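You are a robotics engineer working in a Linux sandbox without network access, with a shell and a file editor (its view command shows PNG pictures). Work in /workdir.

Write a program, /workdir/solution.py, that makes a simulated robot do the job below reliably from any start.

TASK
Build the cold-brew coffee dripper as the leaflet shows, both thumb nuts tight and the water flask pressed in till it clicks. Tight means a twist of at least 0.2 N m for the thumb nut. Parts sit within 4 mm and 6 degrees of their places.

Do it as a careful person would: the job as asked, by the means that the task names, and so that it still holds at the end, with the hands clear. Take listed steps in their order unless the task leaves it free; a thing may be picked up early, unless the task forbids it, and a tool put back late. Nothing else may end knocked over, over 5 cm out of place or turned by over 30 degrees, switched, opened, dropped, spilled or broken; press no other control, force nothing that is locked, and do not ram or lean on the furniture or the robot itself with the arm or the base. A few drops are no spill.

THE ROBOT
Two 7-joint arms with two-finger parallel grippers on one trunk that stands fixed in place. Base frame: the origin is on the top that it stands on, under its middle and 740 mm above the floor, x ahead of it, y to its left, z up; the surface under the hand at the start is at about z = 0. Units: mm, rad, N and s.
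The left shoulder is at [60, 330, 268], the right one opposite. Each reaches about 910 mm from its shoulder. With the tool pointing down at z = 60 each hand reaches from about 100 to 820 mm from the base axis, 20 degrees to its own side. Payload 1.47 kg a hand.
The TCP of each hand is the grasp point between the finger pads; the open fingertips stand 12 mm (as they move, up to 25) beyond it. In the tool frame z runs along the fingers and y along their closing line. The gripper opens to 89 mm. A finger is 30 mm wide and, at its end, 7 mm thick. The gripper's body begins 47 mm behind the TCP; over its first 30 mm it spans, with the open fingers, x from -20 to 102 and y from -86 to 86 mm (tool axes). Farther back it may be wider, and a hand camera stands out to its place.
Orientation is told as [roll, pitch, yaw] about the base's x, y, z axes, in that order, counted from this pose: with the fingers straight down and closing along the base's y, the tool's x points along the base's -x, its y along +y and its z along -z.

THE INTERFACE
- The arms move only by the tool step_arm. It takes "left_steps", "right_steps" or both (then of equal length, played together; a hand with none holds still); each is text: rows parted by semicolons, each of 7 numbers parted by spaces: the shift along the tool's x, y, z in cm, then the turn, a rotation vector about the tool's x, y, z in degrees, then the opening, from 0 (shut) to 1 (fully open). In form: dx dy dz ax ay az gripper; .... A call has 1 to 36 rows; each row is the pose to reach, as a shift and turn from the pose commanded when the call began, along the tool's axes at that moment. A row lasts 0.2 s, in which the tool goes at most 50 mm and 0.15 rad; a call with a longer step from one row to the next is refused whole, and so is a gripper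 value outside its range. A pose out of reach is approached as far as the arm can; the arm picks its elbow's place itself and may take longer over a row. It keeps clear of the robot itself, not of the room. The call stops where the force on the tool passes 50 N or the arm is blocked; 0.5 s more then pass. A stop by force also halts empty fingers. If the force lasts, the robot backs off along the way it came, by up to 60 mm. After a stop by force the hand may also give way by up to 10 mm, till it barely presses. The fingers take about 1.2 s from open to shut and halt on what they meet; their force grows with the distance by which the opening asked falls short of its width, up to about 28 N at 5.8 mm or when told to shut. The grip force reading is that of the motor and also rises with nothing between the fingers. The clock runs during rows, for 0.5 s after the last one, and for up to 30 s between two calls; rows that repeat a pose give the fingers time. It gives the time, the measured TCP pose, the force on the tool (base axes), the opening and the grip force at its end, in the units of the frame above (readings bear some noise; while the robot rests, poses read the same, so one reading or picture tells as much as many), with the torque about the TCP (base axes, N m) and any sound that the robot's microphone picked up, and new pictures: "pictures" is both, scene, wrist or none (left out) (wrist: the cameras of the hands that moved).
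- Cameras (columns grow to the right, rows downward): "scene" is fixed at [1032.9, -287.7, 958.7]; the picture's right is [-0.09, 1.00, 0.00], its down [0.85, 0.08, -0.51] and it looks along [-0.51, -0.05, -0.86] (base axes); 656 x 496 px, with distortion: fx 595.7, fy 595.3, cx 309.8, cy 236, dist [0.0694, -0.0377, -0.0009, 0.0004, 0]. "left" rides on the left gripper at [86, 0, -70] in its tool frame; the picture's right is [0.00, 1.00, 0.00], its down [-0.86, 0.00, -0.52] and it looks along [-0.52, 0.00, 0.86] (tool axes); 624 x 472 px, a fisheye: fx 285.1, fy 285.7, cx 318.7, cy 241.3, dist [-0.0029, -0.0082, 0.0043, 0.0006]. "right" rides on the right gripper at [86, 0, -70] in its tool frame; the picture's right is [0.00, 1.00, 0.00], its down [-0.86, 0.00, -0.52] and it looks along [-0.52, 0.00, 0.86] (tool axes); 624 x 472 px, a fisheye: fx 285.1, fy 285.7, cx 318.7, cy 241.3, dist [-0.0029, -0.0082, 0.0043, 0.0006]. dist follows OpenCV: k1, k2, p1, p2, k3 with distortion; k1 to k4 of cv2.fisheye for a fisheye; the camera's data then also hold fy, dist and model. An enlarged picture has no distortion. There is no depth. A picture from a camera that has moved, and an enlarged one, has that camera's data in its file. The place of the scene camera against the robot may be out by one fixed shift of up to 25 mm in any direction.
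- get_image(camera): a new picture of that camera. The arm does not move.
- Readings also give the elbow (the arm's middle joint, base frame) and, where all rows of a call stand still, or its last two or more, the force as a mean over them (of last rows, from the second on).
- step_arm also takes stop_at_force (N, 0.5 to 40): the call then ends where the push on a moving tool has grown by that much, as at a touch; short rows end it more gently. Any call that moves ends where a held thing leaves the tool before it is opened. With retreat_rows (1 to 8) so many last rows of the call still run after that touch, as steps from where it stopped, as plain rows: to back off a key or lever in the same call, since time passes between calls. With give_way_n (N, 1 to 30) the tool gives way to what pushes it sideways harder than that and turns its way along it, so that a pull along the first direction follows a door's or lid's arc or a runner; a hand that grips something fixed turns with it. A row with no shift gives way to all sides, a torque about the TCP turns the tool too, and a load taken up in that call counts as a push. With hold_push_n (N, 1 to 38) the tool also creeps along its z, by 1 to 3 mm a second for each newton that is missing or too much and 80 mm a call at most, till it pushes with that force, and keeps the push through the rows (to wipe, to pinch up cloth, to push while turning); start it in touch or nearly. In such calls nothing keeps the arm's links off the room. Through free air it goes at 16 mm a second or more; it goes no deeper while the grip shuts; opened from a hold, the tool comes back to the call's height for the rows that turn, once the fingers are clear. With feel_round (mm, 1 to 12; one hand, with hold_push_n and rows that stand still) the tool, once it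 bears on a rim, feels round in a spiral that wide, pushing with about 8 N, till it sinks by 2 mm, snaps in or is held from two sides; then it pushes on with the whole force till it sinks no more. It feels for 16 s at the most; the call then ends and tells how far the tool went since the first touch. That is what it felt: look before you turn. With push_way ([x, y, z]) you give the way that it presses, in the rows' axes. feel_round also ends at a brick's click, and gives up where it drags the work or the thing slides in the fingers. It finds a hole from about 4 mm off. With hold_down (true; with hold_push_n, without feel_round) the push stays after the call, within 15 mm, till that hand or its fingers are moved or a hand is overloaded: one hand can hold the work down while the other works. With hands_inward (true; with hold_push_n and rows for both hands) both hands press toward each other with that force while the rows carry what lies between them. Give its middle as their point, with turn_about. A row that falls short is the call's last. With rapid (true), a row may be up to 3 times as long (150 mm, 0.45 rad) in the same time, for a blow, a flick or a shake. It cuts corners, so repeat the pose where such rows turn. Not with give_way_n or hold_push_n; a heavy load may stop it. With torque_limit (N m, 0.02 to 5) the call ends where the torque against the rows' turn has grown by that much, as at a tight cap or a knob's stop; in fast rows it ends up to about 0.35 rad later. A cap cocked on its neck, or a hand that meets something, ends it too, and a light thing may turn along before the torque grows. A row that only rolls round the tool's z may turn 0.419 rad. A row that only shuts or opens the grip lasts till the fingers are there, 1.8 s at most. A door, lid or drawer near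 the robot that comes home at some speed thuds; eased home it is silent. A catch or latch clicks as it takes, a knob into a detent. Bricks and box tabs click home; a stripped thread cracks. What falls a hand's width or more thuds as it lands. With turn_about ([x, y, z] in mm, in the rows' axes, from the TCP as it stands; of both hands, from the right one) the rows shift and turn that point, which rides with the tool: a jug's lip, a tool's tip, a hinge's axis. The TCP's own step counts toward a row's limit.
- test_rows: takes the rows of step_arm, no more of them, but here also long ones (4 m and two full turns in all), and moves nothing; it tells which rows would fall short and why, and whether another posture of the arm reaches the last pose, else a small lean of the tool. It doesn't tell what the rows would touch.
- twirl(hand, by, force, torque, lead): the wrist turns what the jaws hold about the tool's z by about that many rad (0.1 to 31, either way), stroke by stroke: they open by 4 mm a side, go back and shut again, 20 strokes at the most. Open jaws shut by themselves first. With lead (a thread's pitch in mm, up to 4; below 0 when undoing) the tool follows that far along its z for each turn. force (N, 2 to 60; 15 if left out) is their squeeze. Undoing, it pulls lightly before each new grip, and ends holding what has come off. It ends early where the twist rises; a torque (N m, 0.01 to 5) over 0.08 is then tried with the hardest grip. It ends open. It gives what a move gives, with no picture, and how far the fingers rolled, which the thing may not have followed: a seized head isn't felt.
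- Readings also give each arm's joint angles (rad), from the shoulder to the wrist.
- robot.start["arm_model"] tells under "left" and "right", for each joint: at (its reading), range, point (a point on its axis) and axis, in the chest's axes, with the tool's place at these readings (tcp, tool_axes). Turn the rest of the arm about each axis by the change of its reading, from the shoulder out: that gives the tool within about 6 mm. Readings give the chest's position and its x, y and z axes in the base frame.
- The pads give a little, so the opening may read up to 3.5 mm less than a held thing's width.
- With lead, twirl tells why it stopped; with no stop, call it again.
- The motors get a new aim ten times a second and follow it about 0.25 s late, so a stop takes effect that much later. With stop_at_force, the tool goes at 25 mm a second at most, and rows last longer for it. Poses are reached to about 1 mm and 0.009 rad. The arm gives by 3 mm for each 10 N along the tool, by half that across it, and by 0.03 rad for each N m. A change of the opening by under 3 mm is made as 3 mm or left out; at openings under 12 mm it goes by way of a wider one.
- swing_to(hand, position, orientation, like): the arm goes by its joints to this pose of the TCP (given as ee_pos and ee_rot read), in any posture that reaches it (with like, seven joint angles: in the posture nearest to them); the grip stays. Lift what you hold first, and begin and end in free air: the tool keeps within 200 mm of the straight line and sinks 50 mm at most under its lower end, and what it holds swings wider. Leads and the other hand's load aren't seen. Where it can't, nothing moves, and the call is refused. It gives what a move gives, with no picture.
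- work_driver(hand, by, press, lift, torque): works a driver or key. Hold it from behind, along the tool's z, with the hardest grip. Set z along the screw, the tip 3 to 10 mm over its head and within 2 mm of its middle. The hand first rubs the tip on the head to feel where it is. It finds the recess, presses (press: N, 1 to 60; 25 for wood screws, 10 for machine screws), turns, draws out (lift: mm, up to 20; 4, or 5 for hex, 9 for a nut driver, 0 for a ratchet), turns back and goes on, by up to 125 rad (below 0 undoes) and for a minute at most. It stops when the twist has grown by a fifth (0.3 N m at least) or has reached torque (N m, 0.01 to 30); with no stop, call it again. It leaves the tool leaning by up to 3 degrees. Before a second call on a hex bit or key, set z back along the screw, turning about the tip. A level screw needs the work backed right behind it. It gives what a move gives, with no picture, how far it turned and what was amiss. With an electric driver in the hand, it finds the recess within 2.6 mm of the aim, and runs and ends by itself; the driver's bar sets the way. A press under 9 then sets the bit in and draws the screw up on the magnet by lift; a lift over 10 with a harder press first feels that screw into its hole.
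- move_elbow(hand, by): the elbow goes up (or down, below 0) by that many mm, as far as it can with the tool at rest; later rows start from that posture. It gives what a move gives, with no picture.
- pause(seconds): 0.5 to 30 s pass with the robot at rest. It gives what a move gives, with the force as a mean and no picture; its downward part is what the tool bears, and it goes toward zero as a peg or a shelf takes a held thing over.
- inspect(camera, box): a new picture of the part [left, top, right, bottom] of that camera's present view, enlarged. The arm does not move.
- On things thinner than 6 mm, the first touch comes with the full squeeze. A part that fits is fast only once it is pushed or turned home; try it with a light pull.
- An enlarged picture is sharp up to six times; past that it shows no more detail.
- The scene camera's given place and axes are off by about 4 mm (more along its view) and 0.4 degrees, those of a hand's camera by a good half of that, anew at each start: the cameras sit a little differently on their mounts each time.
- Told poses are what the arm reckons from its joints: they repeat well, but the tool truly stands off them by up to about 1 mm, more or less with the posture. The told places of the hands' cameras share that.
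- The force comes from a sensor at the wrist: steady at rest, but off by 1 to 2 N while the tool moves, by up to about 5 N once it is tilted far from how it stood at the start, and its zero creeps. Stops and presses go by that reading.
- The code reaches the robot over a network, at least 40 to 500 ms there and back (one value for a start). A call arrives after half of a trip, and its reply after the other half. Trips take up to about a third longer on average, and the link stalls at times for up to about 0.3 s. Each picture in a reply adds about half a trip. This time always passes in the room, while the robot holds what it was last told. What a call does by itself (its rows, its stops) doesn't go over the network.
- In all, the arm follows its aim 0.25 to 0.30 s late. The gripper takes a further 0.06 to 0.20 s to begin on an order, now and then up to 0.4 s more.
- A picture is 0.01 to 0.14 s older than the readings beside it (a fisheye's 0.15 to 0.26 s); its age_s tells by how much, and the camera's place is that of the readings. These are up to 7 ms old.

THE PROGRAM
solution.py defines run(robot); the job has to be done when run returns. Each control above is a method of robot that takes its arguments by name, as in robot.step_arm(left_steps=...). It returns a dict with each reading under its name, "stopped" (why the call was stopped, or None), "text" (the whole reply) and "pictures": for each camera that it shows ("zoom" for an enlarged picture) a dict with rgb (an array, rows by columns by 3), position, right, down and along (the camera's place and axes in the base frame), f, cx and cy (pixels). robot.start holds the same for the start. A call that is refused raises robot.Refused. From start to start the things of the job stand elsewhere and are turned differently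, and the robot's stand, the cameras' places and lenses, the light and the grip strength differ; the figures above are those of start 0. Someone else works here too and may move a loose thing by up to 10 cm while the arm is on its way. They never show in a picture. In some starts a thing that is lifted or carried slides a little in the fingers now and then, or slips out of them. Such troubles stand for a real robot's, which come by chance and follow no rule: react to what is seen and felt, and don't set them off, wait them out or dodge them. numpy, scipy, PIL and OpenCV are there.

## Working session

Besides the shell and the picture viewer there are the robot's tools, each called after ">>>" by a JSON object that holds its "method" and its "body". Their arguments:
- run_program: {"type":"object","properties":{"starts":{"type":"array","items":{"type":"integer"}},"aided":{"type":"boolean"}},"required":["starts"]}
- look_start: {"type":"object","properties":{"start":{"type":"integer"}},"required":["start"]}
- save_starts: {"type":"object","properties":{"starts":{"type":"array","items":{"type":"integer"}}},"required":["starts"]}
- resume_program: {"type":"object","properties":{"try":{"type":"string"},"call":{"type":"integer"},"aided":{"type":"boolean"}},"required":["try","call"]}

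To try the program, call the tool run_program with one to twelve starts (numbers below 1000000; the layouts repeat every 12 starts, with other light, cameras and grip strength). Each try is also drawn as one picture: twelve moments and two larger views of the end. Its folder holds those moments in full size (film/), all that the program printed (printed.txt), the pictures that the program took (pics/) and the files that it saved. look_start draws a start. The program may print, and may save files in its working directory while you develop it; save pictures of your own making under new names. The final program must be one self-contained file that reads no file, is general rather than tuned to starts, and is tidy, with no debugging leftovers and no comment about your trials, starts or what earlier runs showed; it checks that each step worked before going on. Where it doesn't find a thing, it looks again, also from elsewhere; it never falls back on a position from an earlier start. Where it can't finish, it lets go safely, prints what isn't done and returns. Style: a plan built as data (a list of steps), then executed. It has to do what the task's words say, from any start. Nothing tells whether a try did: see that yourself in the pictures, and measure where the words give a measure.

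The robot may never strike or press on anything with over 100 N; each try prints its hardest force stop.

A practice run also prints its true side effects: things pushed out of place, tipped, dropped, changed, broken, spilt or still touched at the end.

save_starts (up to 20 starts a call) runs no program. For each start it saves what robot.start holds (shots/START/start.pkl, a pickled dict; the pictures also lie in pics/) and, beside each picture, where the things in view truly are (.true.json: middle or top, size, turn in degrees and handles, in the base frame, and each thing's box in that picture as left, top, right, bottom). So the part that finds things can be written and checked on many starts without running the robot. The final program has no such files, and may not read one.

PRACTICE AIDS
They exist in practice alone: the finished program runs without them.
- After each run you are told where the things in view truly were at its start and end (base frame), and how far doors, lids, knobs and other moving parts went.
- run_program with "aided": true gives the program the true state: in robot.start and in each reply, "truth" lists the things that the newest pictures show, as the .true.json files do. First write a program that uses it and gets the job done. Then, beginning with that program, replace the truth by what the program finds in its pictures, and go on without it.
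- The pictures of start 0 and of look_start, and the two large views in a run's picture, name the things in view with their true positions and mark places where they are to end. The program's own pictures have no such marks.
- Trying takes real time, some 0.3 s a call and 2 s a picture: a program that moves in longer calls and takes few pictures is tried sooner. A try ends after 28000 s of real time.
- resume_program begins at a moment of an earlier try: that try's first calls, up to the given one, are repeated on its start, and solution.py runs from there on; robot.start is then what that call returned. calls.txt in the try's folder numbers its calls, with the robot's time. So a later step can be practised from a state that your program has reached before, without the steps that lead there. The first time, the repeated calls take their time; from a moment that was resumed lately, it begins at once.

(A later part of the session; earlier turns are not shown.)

```bash
cd /workdir && cat src/00_head.py src/10_geometry.py src/40_arm.py; cat build.sh
```

```text
"""Builds the cold-brew coffee dripper of the leaflet."""

import collections
import contextlib
import copy
import functools
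import itertools
from dataclasses import dataclass

import cv2
import numpy as np
from scipy import ndimage
from scipy.sparse import csgraph
from scipy.spatial.transform import Rotation

# ---------------------------------------------------------------- geometry

X, Y, Z = np.eye(3)


def unit(v):
    v = np.asarray(v, float)
    return v / (np.linalg.norm(v, axis=-1, keepdims=True) + 1e-12)


def spin(axis, angle):
    """Rotation matrices about a coordinate axis (0, 1, 2), for any shape of angles in rad."""
    angle = np.asarray(angle, float)
    i, j = (axis + 1) % 3, (axis + 2) % 3
    m = np.zeros(angle.shape + (3, 3))
    m[..., axis, axis] = 1
    m[..., i, i] = m[..., j, j] = np.cos(angle)
    m[..., j, i] = np.sin(angle)
    m[..., i, j] = -np.sin(angle)
    return m


def turn(vector):
    return Rotation.from_rotvec(vector).as_matrix()


def turn_vector(matrix):
    return Rotation.from_matrix(matrix).as_rotvec()


def turn_onto(a, b):
    """The smallest rotation that takes direction a to direction b."""
    axis = np.cross(a, b)
    if np.linalg.norm(axis) < 1e-9:
        axis = np.cross(a, X if abs(a[0]) < 0.9 else Y)
    return turn(unit(axis) * angle_between(a, b))


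def angle_between(a, b):
    return np.arccos(np.clip(np.sum(unit(a) * unit(b), -1), -1, 1))


def wrap(angle):
    return (angle + np.pi) % (2 * np.pi) - np.pi


def heading(angle, rise=0.0):
    return np.array([np.cos(angle) * np.cos(rise), np.sin(angle) * np.cos(rise), np.sin(rise)])


def frame(position=(0, 0, 0), axes=None):
    pose = np.eye(4)
    pose[:3, 3] = position
    if axes is not None:
        pose[:3, :3] = axes
    return pose


def inverse(pose):
    return frame(-pose[:3, 3] @ pose[:3, :3], pose[:3, :3].T)


def shifted(pose, by):
    return frame(pose[:3, 3] + by, pose[:3, :3])


def to_world(pose, points):
    return np.asarray(points, float) @ pose[:3, :3].T + pose[:3, 3]


def carried(poses, points):
    """The same points, carried along by each of several poses."""
    poses = np.asarray(poses)
    return points @ poses[..., :3, :3].swapaxes(-1, -2) + poses[..., None, :3, 3]


def to_local(pose, points):
    return (np.asarray(points, float) - pose[:3, 3]) @ pose[:3, :3]


def blend(a, b, share):
    rotation = turn(share * turn_vector(b[:3, :3] @ a[:3, :3].T))
    return frame(a[:3, 3] + share * (b[:3, 3] - a[:3, 3]), rotation @ a[:3, :3])


def apart(a, b):
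    """Distance (mm) and angle (rad) between two poses."""
    return np.linalg.norm(a[:3, 3] - b[:3, 3]), np.linalg.norm(turn_vector(a[:3, :3].T @ b[:3, :3]))


# ---------------------------------------------------------------- solids


class Region:
    """Signed distance to a plane region that is given as an outline followed by its holes."""

    def __init__(self, loops):
        self.low = loops[0].min(0) - 6
        extent = loops[0].max(0) + 6 - self.low
        self.cell = max(0.1, np.sqrt(extent.prod()) / 600)
        mask = np.zeros(np.ceil(extent / self.cell).astype(int)[::-1] + 1, np.uint8)
        for k, loop in enumerate(loops):
            corners = np.round((loop - self.low) / self.cell * 16).astype(np.int32)
            cv2.fillPoly(mask, [corners], int(k == 0), shift=4)
        outside = cv2.distanceTransform(1 - mask, cv2.DIST_L2, cv2.DIST_MASK_PRECISE)
        inside = cv2.distanceTransform(mask, cv2.DIST_L2, cv2.DIST_MASK_PRECISE)
        self.field = (outside - np.maximum(inside - 1, 0)) * self.cell

    def __call__(self, u, v):
        u, v = (u - self.low[0]) / self.cell, (v - self.low[1]) / self.cell
        cu, cv = np.clip(u, 0, self.field.shape[1] - 1), np.clip(v, 0, self.field.shape[0] - 1)
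        near = self.field[(cv + 0.5).astype(int), (cu + 0.5).astype(int)]
        beyond = np.hypot(u - cu, v - cv) * self.cell
        return np.where(beyond > 0, np.hypot(near - 6, beyond + 6), near)


def spaced(low, high, spacing):
    return np.linspace(low, high, int(np.ceil(np.max(np.abs(high - low)) / spacing)) + 1)


def along_lines(starts, ends, spacing):
    """Evenly spaced points, with their tangents, on straight segments."""
    lengths = np.linalg.norm(ends - starts, axis=1)
    marks = np.concatenate([[0], np.cumsum(lengths)])
    at = np.arange(spacing / 2, marks[-1], spacing)
    index = np.searchsorted(marks, at, side="right") - 1
    tangents = unit(ends - starts)[index]
    return starts[index] + tangents * (at - marks[index])[:, None], tangents


class Slab:
    """A plane region drawn out along z."""

    def __init__(self, loops, bottom, top):
        self.loops, self.bottom, self.top = [np.array(loop, float) for loop in loops], bottom, top
        self.region = Region(self.loops)
        self.box = np.array([[*self.loops[0].min(0), bottom], [*self.loops[0].max(0), top]])

    def distance(self, p):
        flat = self.region(p[..., 0], p[..., 1])
        rise = np.maximum(self.bottom - p[..., 2], p[..., 2] - self.top)
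        return np.minimum(np.maximum(flat, rise), 0) + np.hypot(np.maximum(flat, 0), np.maximum(rise, 0))

    def edges(self, eye, spacing):
        starts, ends = [], []
        for loop in self.loops:
            low, high = (np.insert(loop, 2, z, axis=1) for z in (self.bottom, self.top))
            side = np.roll(low, -1, 0) - low
            sharp = angle_between(side, np.roll(side, 1, 0)) > 0.7
            starts += [low, high, low[sharp]]
            ends += [np.roll(low, -1, 0), np.roll(high, -1, 0), high[sharp]]
        return along_lines(np.vstack(starts), np.vstack(ends), spacing)

    def skin(self, spacing):
        flat = np.vstack([along_lines(loop, np.roll(loop, -1, 0), spacing)[0] for loop in self.loops])
        return np.vstack([np.insert(flat, 2, z, axis=1) for z in spaced(self.bottom, self.top, spacing)])


class Lathe:
    """A profile of (radius, z) corners turned about z."""

    def __init__(self, profile, centre=(0, 0), plain=()):
        self.profile, self.centre = np.array(profile, float), np.array([*centre, 0.0])
        self.rims = np.array([p for k, p in enumerate(self.profile) if p[0] > 0 and k not in plain])
        mirrored = self.profile.copy()
        mirrored[mirrored[:, 0] == 0, 0] = -30
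        self.region = Region([mirrored])
        radius, z = self.profile[:, 0].max(), self.profile[:, 1]
        self.box = self.centre + [[-radius, -radius, z.min()], [radius, radius, z.max()]]

    def distance(self, p):
        return self.region(np.hypot(p[..., 0] - self.centre[0], p[..., 1] - self.centre[1]), p[..., 2])

    def edges(self, eye, spacing):
        points, tangents = [], []
        for radius, z in self.rims:
            a = np.linspace(0, 2 * np.pi, max(8, int(2 * np.pi * radius / spacing)), endpoint=False)
            points.append(np.stack([radius * np.cos(a), radius * np.sin(a), np.full_like(a, z)], 1))
            tangents.append(np.stack([-np.sin(a), np.cos(a), 0 * a], 1))
        eye = eye - self.centre
        for (r0, z0), (r1, z1) in zip(self.profile, self.profile[1:]):
            if z1 - z0 < 0.6 * spacing:
                continue
            cosine = (r0 + (eye[2] - z0) * (r1 - r0) / (z1 - z0)) / (np.hypot(eye[0], eye[1]) + 1e-9)
            if abs(cosine) < 1:
                rays = np.array([heading(np.arctan2(eye[1], eye[0]) + s * np.arccos(cosine)) for s in (1, -1)])
                outline = along_lines(rays * r0 + Z * z0, rays * r1 + Z * z1, spacing)
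                points.append(outline[0])
                tangents.append(outline[1])
        return np.vstack(points) + self.centre, np.vstack(tangents)

    def skin(self, spacing):
        rows = np.vstack([self.rims, along_lines(self.profile[:-1], self.profile[1:], spacing)[0]])
        points = [r * heading(a) + z * Z for r, z in rows for a in spaced(0, 2 * np.pi, spacing / max(r, 1))[1:]]
        return np.array(points) + self.centre


class Taper:
    """A block between two level rectangles, each given as (z, least x, most x, least y, most y)."""

    def __init__(self, one, other):
        self.low, self.high = np.array(sorted([one, other]), float)
        both = np.array([self.low, self.high])
        self.box = np.array([both[:, [1, 3, 0]].min(0), both[:, [2, 4, 0]].max(0)])
        self.slant = 1 / np.hypot(1, (self.high - self.low)[1:] / (self.high - self.low)[0])

    def distance(self, p):
        share = np.clip((p[..., 2] - self.low[0]) / (self.high[0] - self.low[0]), 0, 1)[..., None]
        sides = (p[..., [0, 0, 1, 1]] - self.low[1:] - share * (self.high - self.low)[1:]) * self.slant
        gaps = np.stack([np.maximum(-sides[..., 0], sides[..., 1]), np.maximum(-sides[..., 2], sides[..., 3]),
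                         np.maximum(self.low[0] - p[..., 2], p[..., 2] - self.high[0])])
        return np.minimum(gaps.max(0), 0) + np.linalg.norm(np.maximum(gaps, 0), axis=0)

    def edges(self, eye, spacing):
        low, high = (np.array([[r[1], r[3], r[0]], [r[2], r[3], r[0]], [r[2], r[4], r[0]], [r[1], r[4], r[0]]])
                     for r in (self.low, self.high))
        return along_lines(np.vstack([low, high, low]),
                           np.vstack([np.roll(low, 1, 0), np.roll(high, 1, 0), high]), spacing)

    def skin(self, spacing):
        levels, points = spaced(self.low, self.high, spacing), []
        for k, (z, x0, x1, y0, y1) in enumerate(levels):
            points += [(x, y, z) for x in spaced(x0, x1, spacing) for y in spaced(y0, y1, spacing)
                       if k in (0, len(levels) - 1) or x in (x0, x1) or y in (y0, y1)]
        return np.array(points)


class Balls:
    """A cluster of balls."""

    def __init__(self, middles, radii):
        self.middles, self.radii = middles, radii
        self.box = np.array([(middles - radii[:, None]).min(0), (middles + radii[:, None]).max(0)])

    def distance(self, p):
        return np.min(np.linalg.norm(p[..., None, :] - self.middles, axis=-1) - self.radii, -1)


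class Ground:
    """All that lies under z = 0."""

    box = np.array([[-2e3, -2e3, -1e3], [2e3, 2e3, 0]])

    def distance(self, p):
        return p[..., 2]


class Shape:
    """A union of solids."""

    def __init__(self, *solids):
        self.solids = solids
        self.box = np.array([np.min([s.box[0] for s in solids], 0), np.max([s.box[1] for s in solids], 0)])
        self.middle = self.box.mean(0)
        self.corners = np.array(list(itertools.product(*self.box.T)))
        self.reach = np.linalg.norm(self.box[1] - self.middle)

    def distance(self, points):
        return np.min([s.distance(points) for s in self.solids], 0)

    @functools.cache
    def skin(self, spacing):
        return np.vstack([s.skin(spacing) for s in self.solids])

    def centroid(self):
        return self.skin(self.reach / 20).mean(0)

    def edges(self, eye, spacing):
        """Creases and outlines seen from eye, as points and tangents."""
        points, tangents = (np.vstack(a) for a in zip(*[s.edges(eye, spacing) for s in self.solids]))
        seen = ~self.hides(points, eye)
        return points[seen], tangents[seen]

    def hides(self, points, eye, margin=-0.3):
        """Which of the points this shape covers from eye."""
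        rays = unit(eye - points)
        with np.errstate(divide="ignore", invalid="ignore"):
            cuts = (self.box[:, None] + np.array([-1, 1])[:, None, None] * max(margin, 0) - points) / rays
        at = np.maximum(np.nanmax(cuts.min(0), 1), 0.5)
        end = np.minimum(np.nanmin(cuts.max(0), 1), np.linalg.norm(eye - points, axis=1))
        covered = np.zeros(len(points), bool)
        live = np.flatnonzero(at < end)
        for step in range(60):
            if not len(live):
                break
            gap = self.distance(points[live] + rays[live] * at[live, None]) - margin
            covered[live[gap < 0]] = True
            at[live] += np.maximum(gap, 0.6 + 0.12 * step)
            live = live[(gap >= 0) & (at[live] < end[live])]
        return covered


def circle(radius, x=0.0, start=0.0, end=360.0, y=0.0):
    a = np.radians(np.linspace(start, end, max(4, int(abs(end - start) / 5)), endpoint=end - start < 360))
    return np.stack([x + radius * np.cos(a), y + radius * np.sin(a)], 1)


def rectangle(length, width, x=0.0, y=0.0, corner=0.0):
    signs = [(1, 1), (-1, 1), (-1, -1), (1, -1)]
    middles = [(x + s * (length / 2 - corner), y + t * (width / 2 - corner)) for s, t in signs]
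    if not corner:
        return np.array(middles)
    return np.vstack([circle(corner, mx, 90 * k, 90 * k + 90, my) for k, (mx, my) in enumerate(middles)])


def shelf_outline(length, width, corner, boss):
    bar = rectangle(length, width, corner=corner)
    meet = np.degrees(np.arcsin(width / 2 / boss))
    quarter = len(bar) // 4
    return np.vstack([bar[:quarter], circle(boss, 0, meet, 180 - meet), bar[quarter:3 * quarter],
                      circle(boss, 0, 180 + meet, 360 - meet), bar[3 * quarter:]])


# ---------------------------------------------------------------- the arms and hands as models

SIDES = ("right", "left")
OTHER = {"right": "left", "left": "right"}
PARKED = {"right": (130, -600, 400), "left": (310, 410, 450)}
SHOULDER = {"left": np.array([60.0, 330, 268]), "right": np.array([60.0, -330, 268])}
JOINT_SIGN = {"left": np.array([-1.0, 1, -1, 1, -1, 1, -1]), "right": np.ones(7)}
JOINT_LOW = np.array([-3.054, -2.024, -3.054, -0.052, -3.054, -1.658, -3.054])
JOINT_HIGH = np.array([3.054, 2.059, 3.054, 3.159, 3.054, 3.106, 3.054])
JOINT_LEVERS = np.array([500.0, 500, 300, 400, 200, 250, 110])     # mm that the hand goes for each rad
RAISE = np.array([0, -1.0, 0, 0, 0, -0.4, 0])                       # turns of the joints that raise the hand
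GAZE = np.radians(18)                                               # lean of the tool from a line of sight
UPPER_ARM, FOREARM, WRIST = np.array([52.5, 0, 293]), np.array([-77.5, 0, 342.5]), np.array([-76, 0, 246.9])
POINTING_DOWN = np.diag([-1.0, 1, -1])
HAND_CAMERA = np.array([86.0, 0, -70])
FULL_GAP = 88.9
PAD_LENGTH, PAD_HALF_WIDTH = 42.0, 15.0


def links(side, joints):
    """Axes of the seven links, and the places of the elbow, the wrist and the TCP."""
    joints = np.asarray(joints) * JOINT_SIGN[side]
    axes = [spin(2, joints[..., 0])]
    for k in range(1, 7):
        axes.append(axes[-1] @ spin(2 - k % 2, joints[..., k]))
    elbow = SHOULDER[side] + axes[2] @ UPPER_ARM
    wrist = elbow + axes[3] @ FOREARM
    return axes, elbow, wrist, wrist + axes[5] @ WRIST


def tool_pose(side, joints):
    axes, _, _, tcp = links(side, joints)
    pose = np.zeros(tcp.shape[:-1] + (4, 4))
    pose[..., :3, :3], pose[..., :3, 3], pose[..., 3, 3] = axes[6] * [-1, -1, 1], tcp, 1
    return pose


def joint_room(joints):
    return np.minimum(joints - JOINT_LOW, JOINT_HIGH - joints)


def postures(side, pose):
    """Joint angles that reach a tool pose, in closed form for each angle of the last joint."""
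    q7 = np.linspace(-2.9, 2.9, 84)
    wrist_axes = pose[:3, :3] @ spin(2, -q7 - np.pi)
    line = pose[:3, 3] - wrist_axes @ WRIST - SHOULDER[side]
    reach = np.linalg.norm(line, axis=1)
    upper, fore = np.linalg.norm(UPPER_ARM), np.linalg.norm(FOREARM)
    found = []
    with np.errstate(invalid="ignore"):
        q4 = (np.arccos((reach ** 2 - upper ** 2 - fore ** 2) / (2 * upper * fore))
              + angle_between(UPPER_ARM, FOREARM))
        in_forearm = unit(spin(1, -q4) @ UPPER_ARM + FOREARM)
        in_wrist = np.einsum("nji,nj->ni", wrist_axes, unit(line))
        for bend in (1, -1):
            q6 = wrap(bend * np.arccos(in_forearm[:, 2] / np.hypot(in_wrist[:, 0], in_wrist[:, 2]))
                      - np.arctan2(in_wrist[:, 0], in_wrist[:, 2]))
            unbent = np.einsum("nij,nj->ni", spin(1, q6), in_wrist)
            q5 = wrap(np.arctan2(0, in_forearm[:, 0]) - np.arctan2(unbent[:, 1], unbent[:, 0]))
            m = wrist_axes @ spin(1, -q6) @ spin(2, -q5) @ spin(1, -q4)
            for s in (1, -1):
                found.append(np.stack([np.arctan2(s * m[:, 1, 2], s * m[:, 0, 2]), s * np.arccos(m[:, 2, 2]),
                                       np.arctan2(s * m[:, 2, 1], -s * m[:, 2, 0]), q4, q5, q6, q7], 1))
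    found = np.concatenate(found) * JOINT_SIGN[side]
    return found[np.all(joint_room(found) > 0.1, 1)]


def strain(side, joints):
    """How awkward a posture is: elbow low, wrist behind the mast, links twisted or straight, joints near their ends."""
    _, elbow, wrist, _ = links(side, joints)
    behind = np.clip(1 - wrist[..., 0] / 100, 0, 1) * (np.abs(wrist[..., 1]) < SHOULDER["left"][1])
    return ((np.maximum(0, 520 - elbow[..., 2]) / 110) ** 2 + 4 * behind + 0.25 * joints[..., 2] ** 2
            + 0.25 * joints[..., 4] ** 2 + 8 * np.sum(np.maximum(0, 0.45 - joint_room(joints)) ** 2, -1)
            + 8 * np.maximum(0, 0.85 - joints[..., 3]) ** 2 + 5 * np.maximum(0, 0.4 - np.abs(joints[..., 5])) ** 2)


def follow(side, joints, poses):
    """The joint angles with which an arm follows tool poses, or None where it can't."""
    path = []
    for pose in poses:
        before = joints
        for _ in range(8):
            axes, elbow, wrist, tcp = links(side, joints)
            miss = np.concatenate([(pose[:3, 3] - tcp) / 300, turn_vector(pose[:3, :3] @ (axes[6] * [-1, -1, 1]).T)])
            if np.linalg.norm(miss) < 1e-3:
                break
            hinges = np.array([axes[k][:, 2 - k % 2] for k in range(7)]) * JOINT_SIGN[side][:, None]
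            levers = tcp - np.array([SHOULDER[side]] * 3 + [elbow, wrist, wrist, tcp])
            jacobian = np.hstack([np.cross(hinges, levers) / 300, hinges])
            joints = joints + jacobian @ np.linalg.solve(jacobian.T @ jacobian + 1e-4 * np.eye(6), miss)
        else:
            return None
        if joint_room(joints).min() < 0.05 or np.abs(joints - before).max() > 0.5:
            return None
        path.append(joints)


def straight(start, end, spacing=15.0):
    """Tool poses along the straight way from start to end, without the first."""
    distance, angle = apart(start, end)
    count = max(1, int(np.ceil(max(distance / spacing, angle / 0.12))))
    return [blend(start, end, (k + 1) / count) for k in range(count)]


def arm_balls(side, joints):
    """Middles of balls that fill an arm, from the shoulder to the flange; their radii are BALL_RADII."""
    axes, elbow, wrist, tcp = links(side, joints)
    shoulder = SHOULDER[side]
    balls = [shoulder + axes[1] @ [0, y * JOINT_SIGN[side][0], z] for y, z in ((80, 0), (80, 55), (80, 110), (20, 130))]
    balls += [shoulder + axes[2] @ np.array(p, float) for p in ((0, 0, 190), (25, 0, 245), (52, 0, 293))]
    balls += [elbow + axes[3] @ np.array([-77.5 * min(1, z / 80), 0, z]) for z in np.linspace(45, 342.5, 7)]
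    balls += [(wrist + tcp) / 2 - axes[6][..., 2] * 115] + [tcp - axes[6][..., 2] * z for z in (245, 205, 170)]
    return np.stack(balls, -2)


BALL_RADII = np.array([47.0] * 4 + [45] * 3 + [44] * 7 + [42] * 4)
BALL_BULGES = np.array([10.0] * 4 + [30, 55, 60] + [60, 55, 35, 30, 40, 50, 50] + [15, 8, 5, 8])
FOREARM_BALLS, WRIST_BALLS = 7, 12
HAND_BALLS = np.array([[0, 22, -115], [0, -22, -115], [0, 50, -60], [0, -50, -60], [0, 0, -20], [92, 0, -82],
                       [-40, 0, -98]], float)
HAND_BALL_RADII = np.array([36.0, 36, 28, 28, 30, 26, 24])


def fingertip(gap):
    """How far the fingertips stand beyond the TCP; they swing on links of 55 mm."""
    return np.sqrt(55 ** 2 - ((gap - 18) / 2) ** 2) - 30


class Hand:
    """The gripper at one opening, in the tool frame."""

    def __init__(self, gap):
        half, tip = gap / 2, fingertip(gap)
        knee_y = np.interp(gap, [0, 27, 58, 89], [52, 64, 74, 86])
        knee_z = np.interp(gap, [0, 27, 58, 89], [-38, -45, -53, -62])
        root = tip - PAD_LENGTH

        def pair(*pieces):
            return [Taper(*[(z, -x, x, *sorted((s * y0, s * y1))) for z, x, y0, y1 in piece])
                    for piece in pieces for s in (1, -1)]

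        fingers = pair([(tip, 15, half, half + 7), (tip - 11, 15, half, half + 7)],
                       [(tip - 11, 15.5, half, half + 13), (root, 15.5, half, half + 13)])
        linkage = pair([(root, 14, half + 3, half + 16), (-72, 14, 14, 26)],
                       [(root + 3, 9, half + 8, half + 18), (knee_z, 9, knee_y - 24, knee_y)],
                       [(knee_z, 7, knee_y - 24, knee_y + 2), (-88, 7, 40, max(52, knee_y - 18))])
        housing = Taper((-46, -23, 23, -52, 52), (-150, -38, 38, -46, 46))
        extras = [Taper((-78, -58, -25, -18, 18), (-117, -58, -25, -18, 18)),
                  Taper((-62, 75, 104, -18, 18), (-100, 80, 112, -18, 18)),
                  Taper((-85, 72, 90, -8, 8), (-125, 30, 48, -8, 8))]
        self.shape = Shape(*fingers, *linkage, housing)
        self.fine = Shape(*fingers).skin(5.2)
        self.coarse = Shape(*linkage, housing, *extras).skin(13)
        self.points = np.vstack([self.fine, self.coarse])
        self.radii = np.concatenate([np.zeros(len(self.fine)), np.full(len(self.coarse), 4.0)])


@functools.cache
def hand_at(gap):
    return Hand(gap)


def hand(gap):
    return hand_at(round(min(max(gap, 0), FULL_GAP)))


#!/bin/sh
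# build.sh [extra files appended]
cd /workdir; cat src/*.py "$@" > solution.py; python3 -c "import ast;ast.parse(open('solution.py').read())" && wc -l solution.py
```

```bash
cd /workdir && cat src/50_planning.py
```

```text
# ---------------------------------------------------------------- planning of motions

ROOMY = 20.0        # clearance (mm) at which a hand may swing
SNUG = 1.5          # least clearance of a hand on a straight way
PAD_SPOTS = [(0, 0), (6, 0), (-6, 0), (11.5, 0), (-11.5, 0), (0, 6), (0, 13), (0, 21)]     # aside, and from the tip
ROBOT = [Body(MAST, frame()), *(Body(STAND, frame(SHOULDER[side] * [1, 1, 0])) for side in SIDES)]
BERTHS = [Body(BERTH, stand.pose) for stand in ROBOT[1:]]


def hand_gaps(poses, gap, bodies, stride=1):
    """Clearance of the hand at each tool pose; a stride makes it rough and quick. A berth needs less margin."""
    model = hand(gap)
    points = carried(poses, model.points[::stride])
    return np.min(np.minimum(gaps(points, bodies) - model.radii[::stride], 4 * gaps(points, BERTHS)), -1)


def load_gaps(poses, kind, grip, bodies):
    """Clearance of a held part at each tool pose."""
    return gaps(carried(np.asarray(poses) @ grip, kind.shape.skin(9)), bodies).min(-1)


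def ball_gaps(middles, radii, others, other_radii):
    squares = (np.sum(middles ** 2, -1)[..., :, None] + np.sum(others ** 2, -1)[..., None, :]
               - 2 * middles @ others.swapaxes(-1, -2))
    return np.min(np.sqrt(np.abs(squares)) - radii[:, None] - other_radii, (-1, -2))


def whole_arm(side, joints):
    """Middles and radii of balls that fill an arm with its hand."""
    balls = np.concatenate([arm_balls(side, joints), carried(tool_pose(side, joints), HAND_BALLS)], -2)
    return balls, np.concatenate([BALL_RADII, HAND_BALL_RADII])


@dataclass
class Visit:
    """How a hand comes to a part at rest and leaves it: empty along its own axis, laden upwards."""
    side: str
    pose: np.ndarray            # the tool at the part
    grip: np.ndarray            # the part in the tool frame
    opening: float
    backs: np.ndarray           # the tool along the empty way
    lifts: np.ndarray           # the tool along the laden way
    back_joints: np.ndarray
    lift_joints: np.ndarray
    cost: float


@dataclass(eq=False)
class Seat:
    """Where a part is to rest, and how far above that it enters what guides it."""
    pose: np.ndarray
    entry: float = 0.0
    cost: float = 0.0


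def closes_freely(kind, tool):
    """Whether a hand, with the tool at a pose in a part's frame, meets that with the faces of its pads alone."""
    return (kind.shape.distance(to_world(tool, hand(kind.grip[2]).coarse)).min() > 7
            and kind.shape.distance(to_world(tool, hand(kind.grip[2] + 6).fine)).min() > 2.3)


@functools.cache
def grips(kind):
    """Ways to hold a part, as (cost, whether the tool is on its axis, the tool in its frame), the best first."""
    low, high, width = kind.grip
    heights, step = np.arange(low + 0.25, high, 0.5), (high - low) ** 1.3 / 22
    found = []
    for lean in np.radians(kind.leans):
        axes, options = spin(1, lean) @ POINTING_DOWN, []
        for (aside, depth), height in itertools.product(PAD_SPOTS, np.arange(low - 6, high + 6, step)):
            tool = frame(Z * height - axes @ [aside, 0, fingertip(width) - depth], axes)
            x, _, z = to_local(tool, heights[:, None] * Z).T - np.array([[0], [0], [fingertip(width)]])
            pressed = (np.abs(x) < PAD_HALF_WIDTH - 2.5) & (z < -0.5) & (z > 2 - PAD_LENGTH)
            length, axial = pressed.sum() * 0.5, lean == aside == 0
            end_on = kind.clarity < 1 and angle_between(to_world(tool, HAND_CAMERA) - kind.shape.middle, Z) < 0.45
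            if length >= 3 + (high - low) / 6 and (axial or kind.folds != 2):
                options.append((1.8 * max(0, 1 - length / min(27, high - low - 2)) + 0.04 * abs(x[pressed].mean())
                                + 0.03 * max(0, 5 + z[pressed].mean()) + 0.004 * (high - heights[pressed].mean())
                                - 0.003 * z[pressed].mean() + 0.5 * np.arcsin(np.sin(lean)) ** 2 + 0.6 * (lean > 0)
                                + 2 * end_on, axial, tool))
        kept = []
        for cost, axial, tool in sorted(options, key=lambda option: option[0]):
            if all(np.linalg.norm(tool - other) > 0.9 * step for _, _, other in kept) and closes_freely(kind, tool):
                kept.append((cost, axial, tool))
        found += kept
    return sorted(found, key=lambda grip: grip[0])


def turns_about_axis(kind, free):
    """Turns of a hand about a part's axis; free says whether the pads may take another spot of the part."""
    if kind.folds == 2 and free:
        angles = np.radians([side + skew for side in (0, 180) for skew in (0, -20, 20, -30, 30, -38, 38)])
    else:
        angles = np.linspace(0, 2 * np.pi, kind.folds or 24, endpoint=False)
    return np.array([frame(axes=spin(2, angle)) for angle in angles])


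class Planner:
    """Finds ways for the arms among the bodies of the room."""

    def __init__(self, bodies, arms):
        self.bodies, self.arms = bodies, arms
        self.random = np.random.default_rng(0)
        self.remembered = {}
        self.barred = []                        # (side, tool pose) that is not to be tried again
        self.shunned = [Body(FENCE, frame())]   # room in which something may stand

    def one(self, kind):
        return next(body for body in self.bodies if body.kind is kind)

    def things(self, *ignored):
        held = [arm.held for arm in self.arms.values()]
        return [body for body in self.bodies + ROBOT if body not in ignored and body not in held]

    def obstacles(self, *ignored):
        return self.things(*ignored) + self.shunned

    @contextlib.contextmanager
    def shunning(self, kind, pose):
        self.shunned.append(Body(kind, pose))
        try:
            yield
        finally:
            self.shunned.pop()

    @contextlib.contextmanager
    def venturing(self, side, pose):
        """Bars a tool pose if what is tried for it fails."""
        self.barred.append((side, pose))
        yield
        self.barred[:] = [entry for entry in self.barred if entry[1] is not pose]

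    def arm_gaps(self, side, joints, parked=True):
        """Clearance of an arm's links from the room, from the other arm (parked or as it is) and from itself."""
        balls, radii = whole_arm(side, joints)
        idle = self.arms[OTHER[side]]
        things = [body for body in self.obstacles() if body not in ROBOT]
        count = len(BALL_RADII)
        return np.min([
            np.min(gaps(balls[..., :count, :], things, 135) - BALL_RADII - BALL_BULGES, -1),
            np.min(gaps(balls[..., FOREARM_BALLS:count, :], ROBOT, 75) - BALL_RADII[FOREARM_BALLS:], -1) - 8,
            ball_gaps(balls, radii, *whole_arm(idle.side, idle.rest if parked else idle.joints)) - 45,
            ball_gaps(balls[..., WRIST_BALLS:, :], radii[WRIST_BALLS:],
                      balls[..., :FOREARM_BALLS, :], radii[:FOREARM_BALLS]) - 8,
            ball_gaps(balls[..., count:, :], radii[count:],
                      balls[..., FOREARM_BALLS:WRIST_BALLS, :], radii[FOREARM_BALLS:WRIST_BALLS])], 0)

    def efforts(self, side, pose):
        """The postures that reach a pose, and what each costs."""
        options = postures(side, pose)
        costs = 0.4 * strain(side, options) + np.abs(options - self.arms[side].joints) @ JOINT_LEVERS / 3500
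        return options[costs < 4.5], costs[costs < 4.5]

    def least_efforts(self, side, poses):
        """About the least that reaching each pose costs."""
        least = []
        for pose, key in zip(poses, np.round(poses * [9, 9, 9, 0.04]).astype(int)):
            key = side, key.tobytes(), self.arms[side].joints.tobytes()
            if key not in self.remembered:
                self.remembered[key] = self.efforts(side, pose)[1].min(initial=99) if pose[2, 2] < 0.3 else 99
            least.append(self.remembered[key])
        return np.array(least)

    def good_postures(self, side, pose, count=3):
        """A few unlike postures that reach a pose with the links clear, as (cost, joints)."""
        options, costs = self.efforts(side, pose)
        if not len(options) or any(side == other and np.all(np.array(apart(pose, barred)) < (25, 0.2))
                                   for other, barred in self.barred):
            return []
        room = self.arm_gaps(side, options)
        costs = np.where(room > 0, costs + 0.02 * np.maximum(0, 25 - room), np.inf)
        chosen = []
        while len(chosen) < count and np.isfinite(costs.min()):
            best = np.argmin(costs)
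            chosen.append((costs[best], options[best]))
            costs[np.abs(options - options[best]).max(1) < 0.5] = np.inf
        return chosen

    def visit(self, side, body, seat, tool, budget):
        """The visit of a hand, at tool in the part's frame, to a part in its seat; None if there is none in budget."""
        kind, pose, grip = body.kind, seat.pose @ tool, inverse(tool)
        width, others = kind.grip[2], self.obstacles(body)
        shut = hand_gaps(pose, width, others)
        if shut < SNUG:
            return None
        openings = np.minimum(width + np.array([26, 16, 9, 5]), FULL_GAP)
        room = np.array([hand_gaps(pose, opening, others) for opening in openings])
        costs = tightness(np.minimum(room, shut)) + [0, 0.1, 0.4, 1.2]
        opening, cost = openings[np.argmin(costs)], costs.min() + seat.cost
        options = self.good_postures(side, pose) if cost < budget else []
        if not options or cost + options[0][0] > budget:
            return None

        backs = np.array([shifted(pose, -pose[:3, 2] * way) for way in np.arange(10, 181, 10)])
        room = hand_gaps(backs, opening, others)
        own = hand_gaps(backs, opening, [Body(kind, seat.pose)])
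        backs = way_out(backs, np.minimum(room, own + 1), np.minimum(room, own), 5)
        if backs is None:
            return None
        for slant in (0, 1):
            rises = np.arange(10, seat.entry + 141, 10)
            lifts = np.array([shifted(pose, Z * rise - slant * max(0, rise - seat.entry - 20) * pose[:3, 2])
                              for rise in rises])
            room, load = hand_gaps(lifts, width, others), load_gaps(lifts, kind, grip, others)
            guided = rises < seat.entry + 8
            lifts = way_out(lifts, np.where(guided, room, np.minimum(room, load + 2)), np.minimum(room, load),
                            int(seat.entry + 45) // 10)
            if lifts is None:
                continue
            for effort, joints in options:
                ways = [follow(side, joints, [*way[2::3], way[-1]]) for way in (backs, lifts)]
                if cost + effort < budget and all(way is not None and self.arm_gaps(side, way).min() > 0
                                                  and joint_room(way).min() > 0.12 for way in ways):
                    return Visit(side, pose, grip, opening, backs, lifts, ways[0][-1], ways[1][-1],
                                 cost + effort + 0.3 * slant)
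        return None

    def prospects(self, side, body, seats, tools, budget):
        """The pairs of a seat and a pose of the tool on a part that may be within budget, as (least cost, pair)."""
        pairs = list(itertools.product(seats, tools))
        poses = (np.array([seat.pose for seat in seats])[:, None] @ tools).reshape(-1, 4, 4)
        least = self.least_efforts(side, poses) + np.repeat([seat.cost for seat in seats], len(tools))
        cheap = np.flatnonzero(least < budget)
        if len(cheap):
            least[cheap] += tightness(hand_gaps(poses[cheap], body.kind.grip[2], self.obstacles(body), 7))
        return [(least[k], pairs[k]) for k in np.argsort(least) if least[k] < budget]

    def best_visit(self, side, body, prospects, budget):
        best = None
        for least, (seat, tool) in prospects:
            visit = self.visit(side, body, seat, tool, budget) if least < budget else None
            if visit:
                best, budget = visit, visit.cost - 0.15
        return best

    def placing(self, side, body, seats, grip, budget=9.0):
        """The best way to set a part down that is held with this grip."""
        tools = turns_about_axis(body.kind, False) @ inverse(grip)
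        return self.best_visit(side, body, self.prospects(side, body, seats, tools, budget), budget)

    def transfers(self, body, seats, axial, entry, budget):
        """Better and better ways to take a part up, out of a guide as deep as entry, to set it in one of the seats."""
        for (cost, on_axis, tool), side in itertools.product(grips(body.kind), SIDES):
            tools, spent = turns_about_axis(body.kind, True) @ tool, cost + self.arms[side].reluctance
            for choice in tools[:, None] if body.kind.folds == 2 else [tools]:
                if (axial and not on_axis) or spent > budget - 0.4 or not closes_freely(body.kind, choice[0]):
                    continue
                picks = self.prospects(side, body, [Seat(body.pose, entry)], choice, budget - spent)
                places = picks and self.prospects(side, body, seats, turns_about_axis(body.kind, False) @ choice[0],
                                                  budget - spent - picks[0][0])
                place = places and self.best_visit(side, body, places, budget - spent - picks[0][0])
                pick = place and self.best_visit(side, body, picks, budget - spent - place.cost)
                if pick:
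                    budget = spent + pick.cost + place.cost - 0.2
                    yield pick

    def transfer(self, body, seats, axial=False, entry=0.0):
        self.remembered = {}
        return [None, *self.transfers(body, seats, axial, entry, 8)][-1] if seats else None

    def leads_on(self, body, seat, goals, axial):
        """Whether a part could be taken from a seat to one of the goals."""
        pose, body.pose = body.pose, seat.pose
        try:
            return any(self.transfers(body, goals, axial, 0, 7))
        finally:
            body.pose = pose

    def resting_places(self, body, lying):
        """Seats on free spots of the board: for a part that stands as it will in the dripper, or for one that lies."""
        grid = itertools.product(range(-300, 301, 20), range(-110, 111, 20), [BOARD_TOP])
        spots = to_world(self.one(BOARD).pose, list(grid))
        standing = [other for other in self.obstacles(body) if other.kind not in (BOARD, TABLE)]
        room = np.min([gaps(spots + Z * z, standing, 110) for z in (5, 60, 130)], 0)
        merits = room - np.abs(np.linalg.norm(spots - SHOULDER["right"] * [1, 1, 0], axis=1) - 450) / 8
        seats = []
        for _ in range(3):
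            spot = spots[np.argmax(merits)]
            merits[np.linalg.norm(spots - spot, axis=1) < 120] = -np.inf
            for yaw in np.arange(0, 2 * np.pi, np.pi / 2 if lying or body.kind.folds else 7):
                axes = spin(2, yaw) @ spin(1, np.pi / 2 * lying)
                lowest = ((body.shape.corners - body.shape.middle) @ axes[2]).min()
                seats.append(Seat(frame(spot - axes @ body.shape.middle + (2 * lying - lowest) * Z, axes)))
        return seats

    def swing_gaps(self, arm, joints):
        """Clearance of an arm, its hand and its load in each posture."""
        poses, others = tool_pose(arm.side, joints), self.obstacles()
        room = hand_gaps(poses, arm.gap, others, 3) - 1
        if arm.held:
            room = np.minimum(room, load_gaps(poses, arm.held.kind, arm.grip, others))
        return np.minimum(room, self.arm_gaps(arm.side, joints, False) + ROOMY - 2)

    def retreat(self, arm, gap):
        """The tool poses along the roomiest straight way on which a hand gets room to swing, and to open to a gap."""
        others, back, ways = self.obstacles(), -arm.pose[:3, 2], []
        for direction in (Z, unit(Z + back), back):
            poses = np.array([shifted(arm.pose, direction * way) for way in np.arange(0, 201, 10)])
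            room = np.minimum(hand_gaps(poses, arm.gap, others), np.maximum(hand_gaps(poses, gap, others), 0))
            if arm.held:
                room = np.minimum(room, load_gaps(poses, arm.held.kind, arm.grip, others))
            room = np.minimum(room, ROOMY)
            while len(poses) > 1 and follow(arm.side, arm.joints, poses) is None:
                poses, room = poses[:-2], room[:-2]
            count = np.argmax(room) + 1
            ways.append((10 * room.max() + 5 * np.minimum(room[:count], 0).sum() + np.sum(room[:count] - ROOMY) / 20,
                         poses[1:count]))
        return max(ways, key=lambda way: way[0])[1]

    def overhang(self, arm, joints):
        """How far beyond the edge of the board a hand holds its load in each posture."""
        if not arm.held:
            return np.zeros(len(joints))
        middles = carried(tool_pose(arm.side, joints) @ arm.grip, arm.held.shape.middle[None])[:, 0]
        return np.max(np.abs(to_local(self.one(BOARD).pose, middles)[:, :2]) - BOARD.shape.box[1, :2], 1)

    def can_swing(self, arm, start, end, margin, overhang):
        """Whether the way is clear by a margin, but for its very ends, when all joints turn evenly along it."""
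        path = np.linspace(start, end, int(np.abs(end - start) @ JOINT_LEVERS / (margin + 5)) + 3)
        if self.overhang(arm, path).max() > overhang:
            return False
        room = self.swing_gaps(arm, path)
        eased = margin / 7 * np.arange(len(path)) - 3
        return np.all(room > np.minimum(np.minimum(room[0] + eased, room[-1] + eased[::-1]), margin))

    def waypoints(self, arm, goal):
        """Batches of postures through which a way to a goal may lead, the likeliest first."""
        for spread in (0, 0.05, 0.25, 0.25, 0.5, 0.5, 0.8, 0.8):
            shares = np.tile([0, 1, 0.5], 12 if spread else 3)[:, None] * np.ones(7)
            if spread:
                shares[::2] = self.random.integers(2, size=shares[::2].shape)
            raised = np.repeat(np.resize([0.18, 0.4, 0.7], len(shares) // 3), 3)[:, None] * RAISE
            yield arm.joints + shares * (goal - arm.joints) + raised + self.random.normal(0, spread, shares.shape)
            if not spread:
                yield np.reshape([*escapes(arm.side, arm.joints), *escapes(arm.side, goal)], (-1, 7))

    def route(self, arm, goal, direct, margin, leeway=10.0):
        """Postures through which the arm can swing to the goal, or None; a load stays over the board if it can."""
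        nodes = [arm.joints, goal]
        overhang = self.overhang(arm, nodes).max(initial=-25) + leeway
        blocked, free = set() if direct else {(0, 1)}, set()
        for extra in self.waypoints(arm, goal):
            extra = extra[(joint_room(extra).min(1) > 0.2) & (strain(arm.side, extra) < 9)]
            if len(extra):
                nodes += list(extra[(self.swing_gaps(arm, extra) > margin + 3) & (self.overhang(arm, extra) < overhang)])
            lengths = np.abs(np.array(nodes)[:, None] - nodes) @ JOINT_LEVERS + 150
            for _ in range(40):
                for pair in blocked:
                    lengths[pair] = np.inf
                before = csgraph.dijkstra(lengths, indices=0, return_predecessors=True)[1]
                if before[1] < 0:
                    break
                path = [1]
                while path[0]:
                    path.insert(0, before[path[0]])
                for a, b in zip(path, path[1:]):
                    if (a, b) not in free and not self.can_swing(arm, nodes[a], nodes[b], margin, overhang):
                        blocked.add((a, b))
                        break
                    free.add((a, b))
                else:
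                    return [nodes[k] for k in path[1:]]
        arm.held and LOG.say("OVERHANG", leeway, arm.held.kind.name)  #DEV
        return self.route(arm, goal, direct, margin, np.inf) if arm.held and leeway < np.inf else None

    def vantage(self, arm, point, distance, rise, bearing, ignored=()):
        """The posture from which the hand's camera sees a point as nearly as it can from the wished direction."""
        options = []
        for farther, steeper, aside, roll in itertools.product((0, 50, 110), (0, 0.25, -0.25),
                                                               np.radians(range(-180, 180, 30)), (0, -0.8, 0.8)):
            toward = heading(bearing + aside, min(rise + steeper, 1.5))
            options.append((farther / 110 + 2.5 * angle_between(toward, heading(bearing, rise)) + 0.5 * abs(roll),
                            point + (distance + farther) * toward,
                            spin(2, bearing + aside + np.pi) @ spin(1, min(rise + steeper, 1.5) - np.pi / 2)
                            @ spin(2, roll) @ spin(1, GAZE) @ POINTING_DOWN))
        best, budget = None, np.inf
        for cost, eye, axes in sorted(options, key=lambda option: option[0]):
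            if cost > budget:
                break
            pose = frame(eye - axes @ arm.mount[:3, 3], axes)
            if (hand_gaps(pose, arm.gap, self.obstacles()) < ROOMY + 3
                    or gaps(np.linspace(eye, point, 40)[:-3], self.things(*ignored)).min() < 0):
                continue
            for effort, joints in self.good_postures(arm.side, pose, 1):
                if cost + effort < budget:
                    best, budget = joints, cost + effort
        return best


def escapes(side, joints):
    """Postures on straight ways up and back from a posture."""
    pose = tool_pose(side, joints)
    for direction in (Z, -pose[:3, 2], unit(Z - pose[:3, 2])):
        path = [joints]
        for way in range(50, 301, 50):
            path = follow(side, path[-1], [shifted(pose, way * direction)])
            if path is None:
                break
            yield path[-1]


def legs(arm, start, end, bend):
    """Postures on an even turn of the joints, so close that the tool goes nearly straight from each to the next.

    With a load, it also turns nearly evenly; bend is the share of the usual tolerance that is allowed.
    """
    path = np.linspace(start, end, 9)
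    poses = tool_pose(arm.side, path)
    distance, angle = np.max([apart(pose, blend(poses[0], poses[-1], k / 8)) for k, pose in enumerate(poses)], 0)
    sink = poses[[0, -1], 2, 3].min() - poses[:, 2, 3].min()
    if max(distance / 170, sink / 35, angle / 0.05 if arm.held else 0) < bend:
        return [end]
    return legs(arm, start, path[4], bend) + legs(arm, path[4], end, bend)


def tightness(room):
    return np.where(room < SNUG, np.inf, 0.02 * np.maximum(0, 15 - room) + 0.25 * np.maximum(0, 4.5 - room))


def way_out(poses, passing, ending, least):
    """The first poses of a straight way: at least so many, none too tight, and up to one that has room to swing."""
    blocked = np.flatnonzero(passing < SNUG)
    ending = np.minimum(ending, ROOMY)[:blocked[0] if len(blocked) else None]
    if len(ending) <= least or ending[least:].max() < 9:
        return None
    return poses[:least + np.argmax(ending[least:]) + 1]
```

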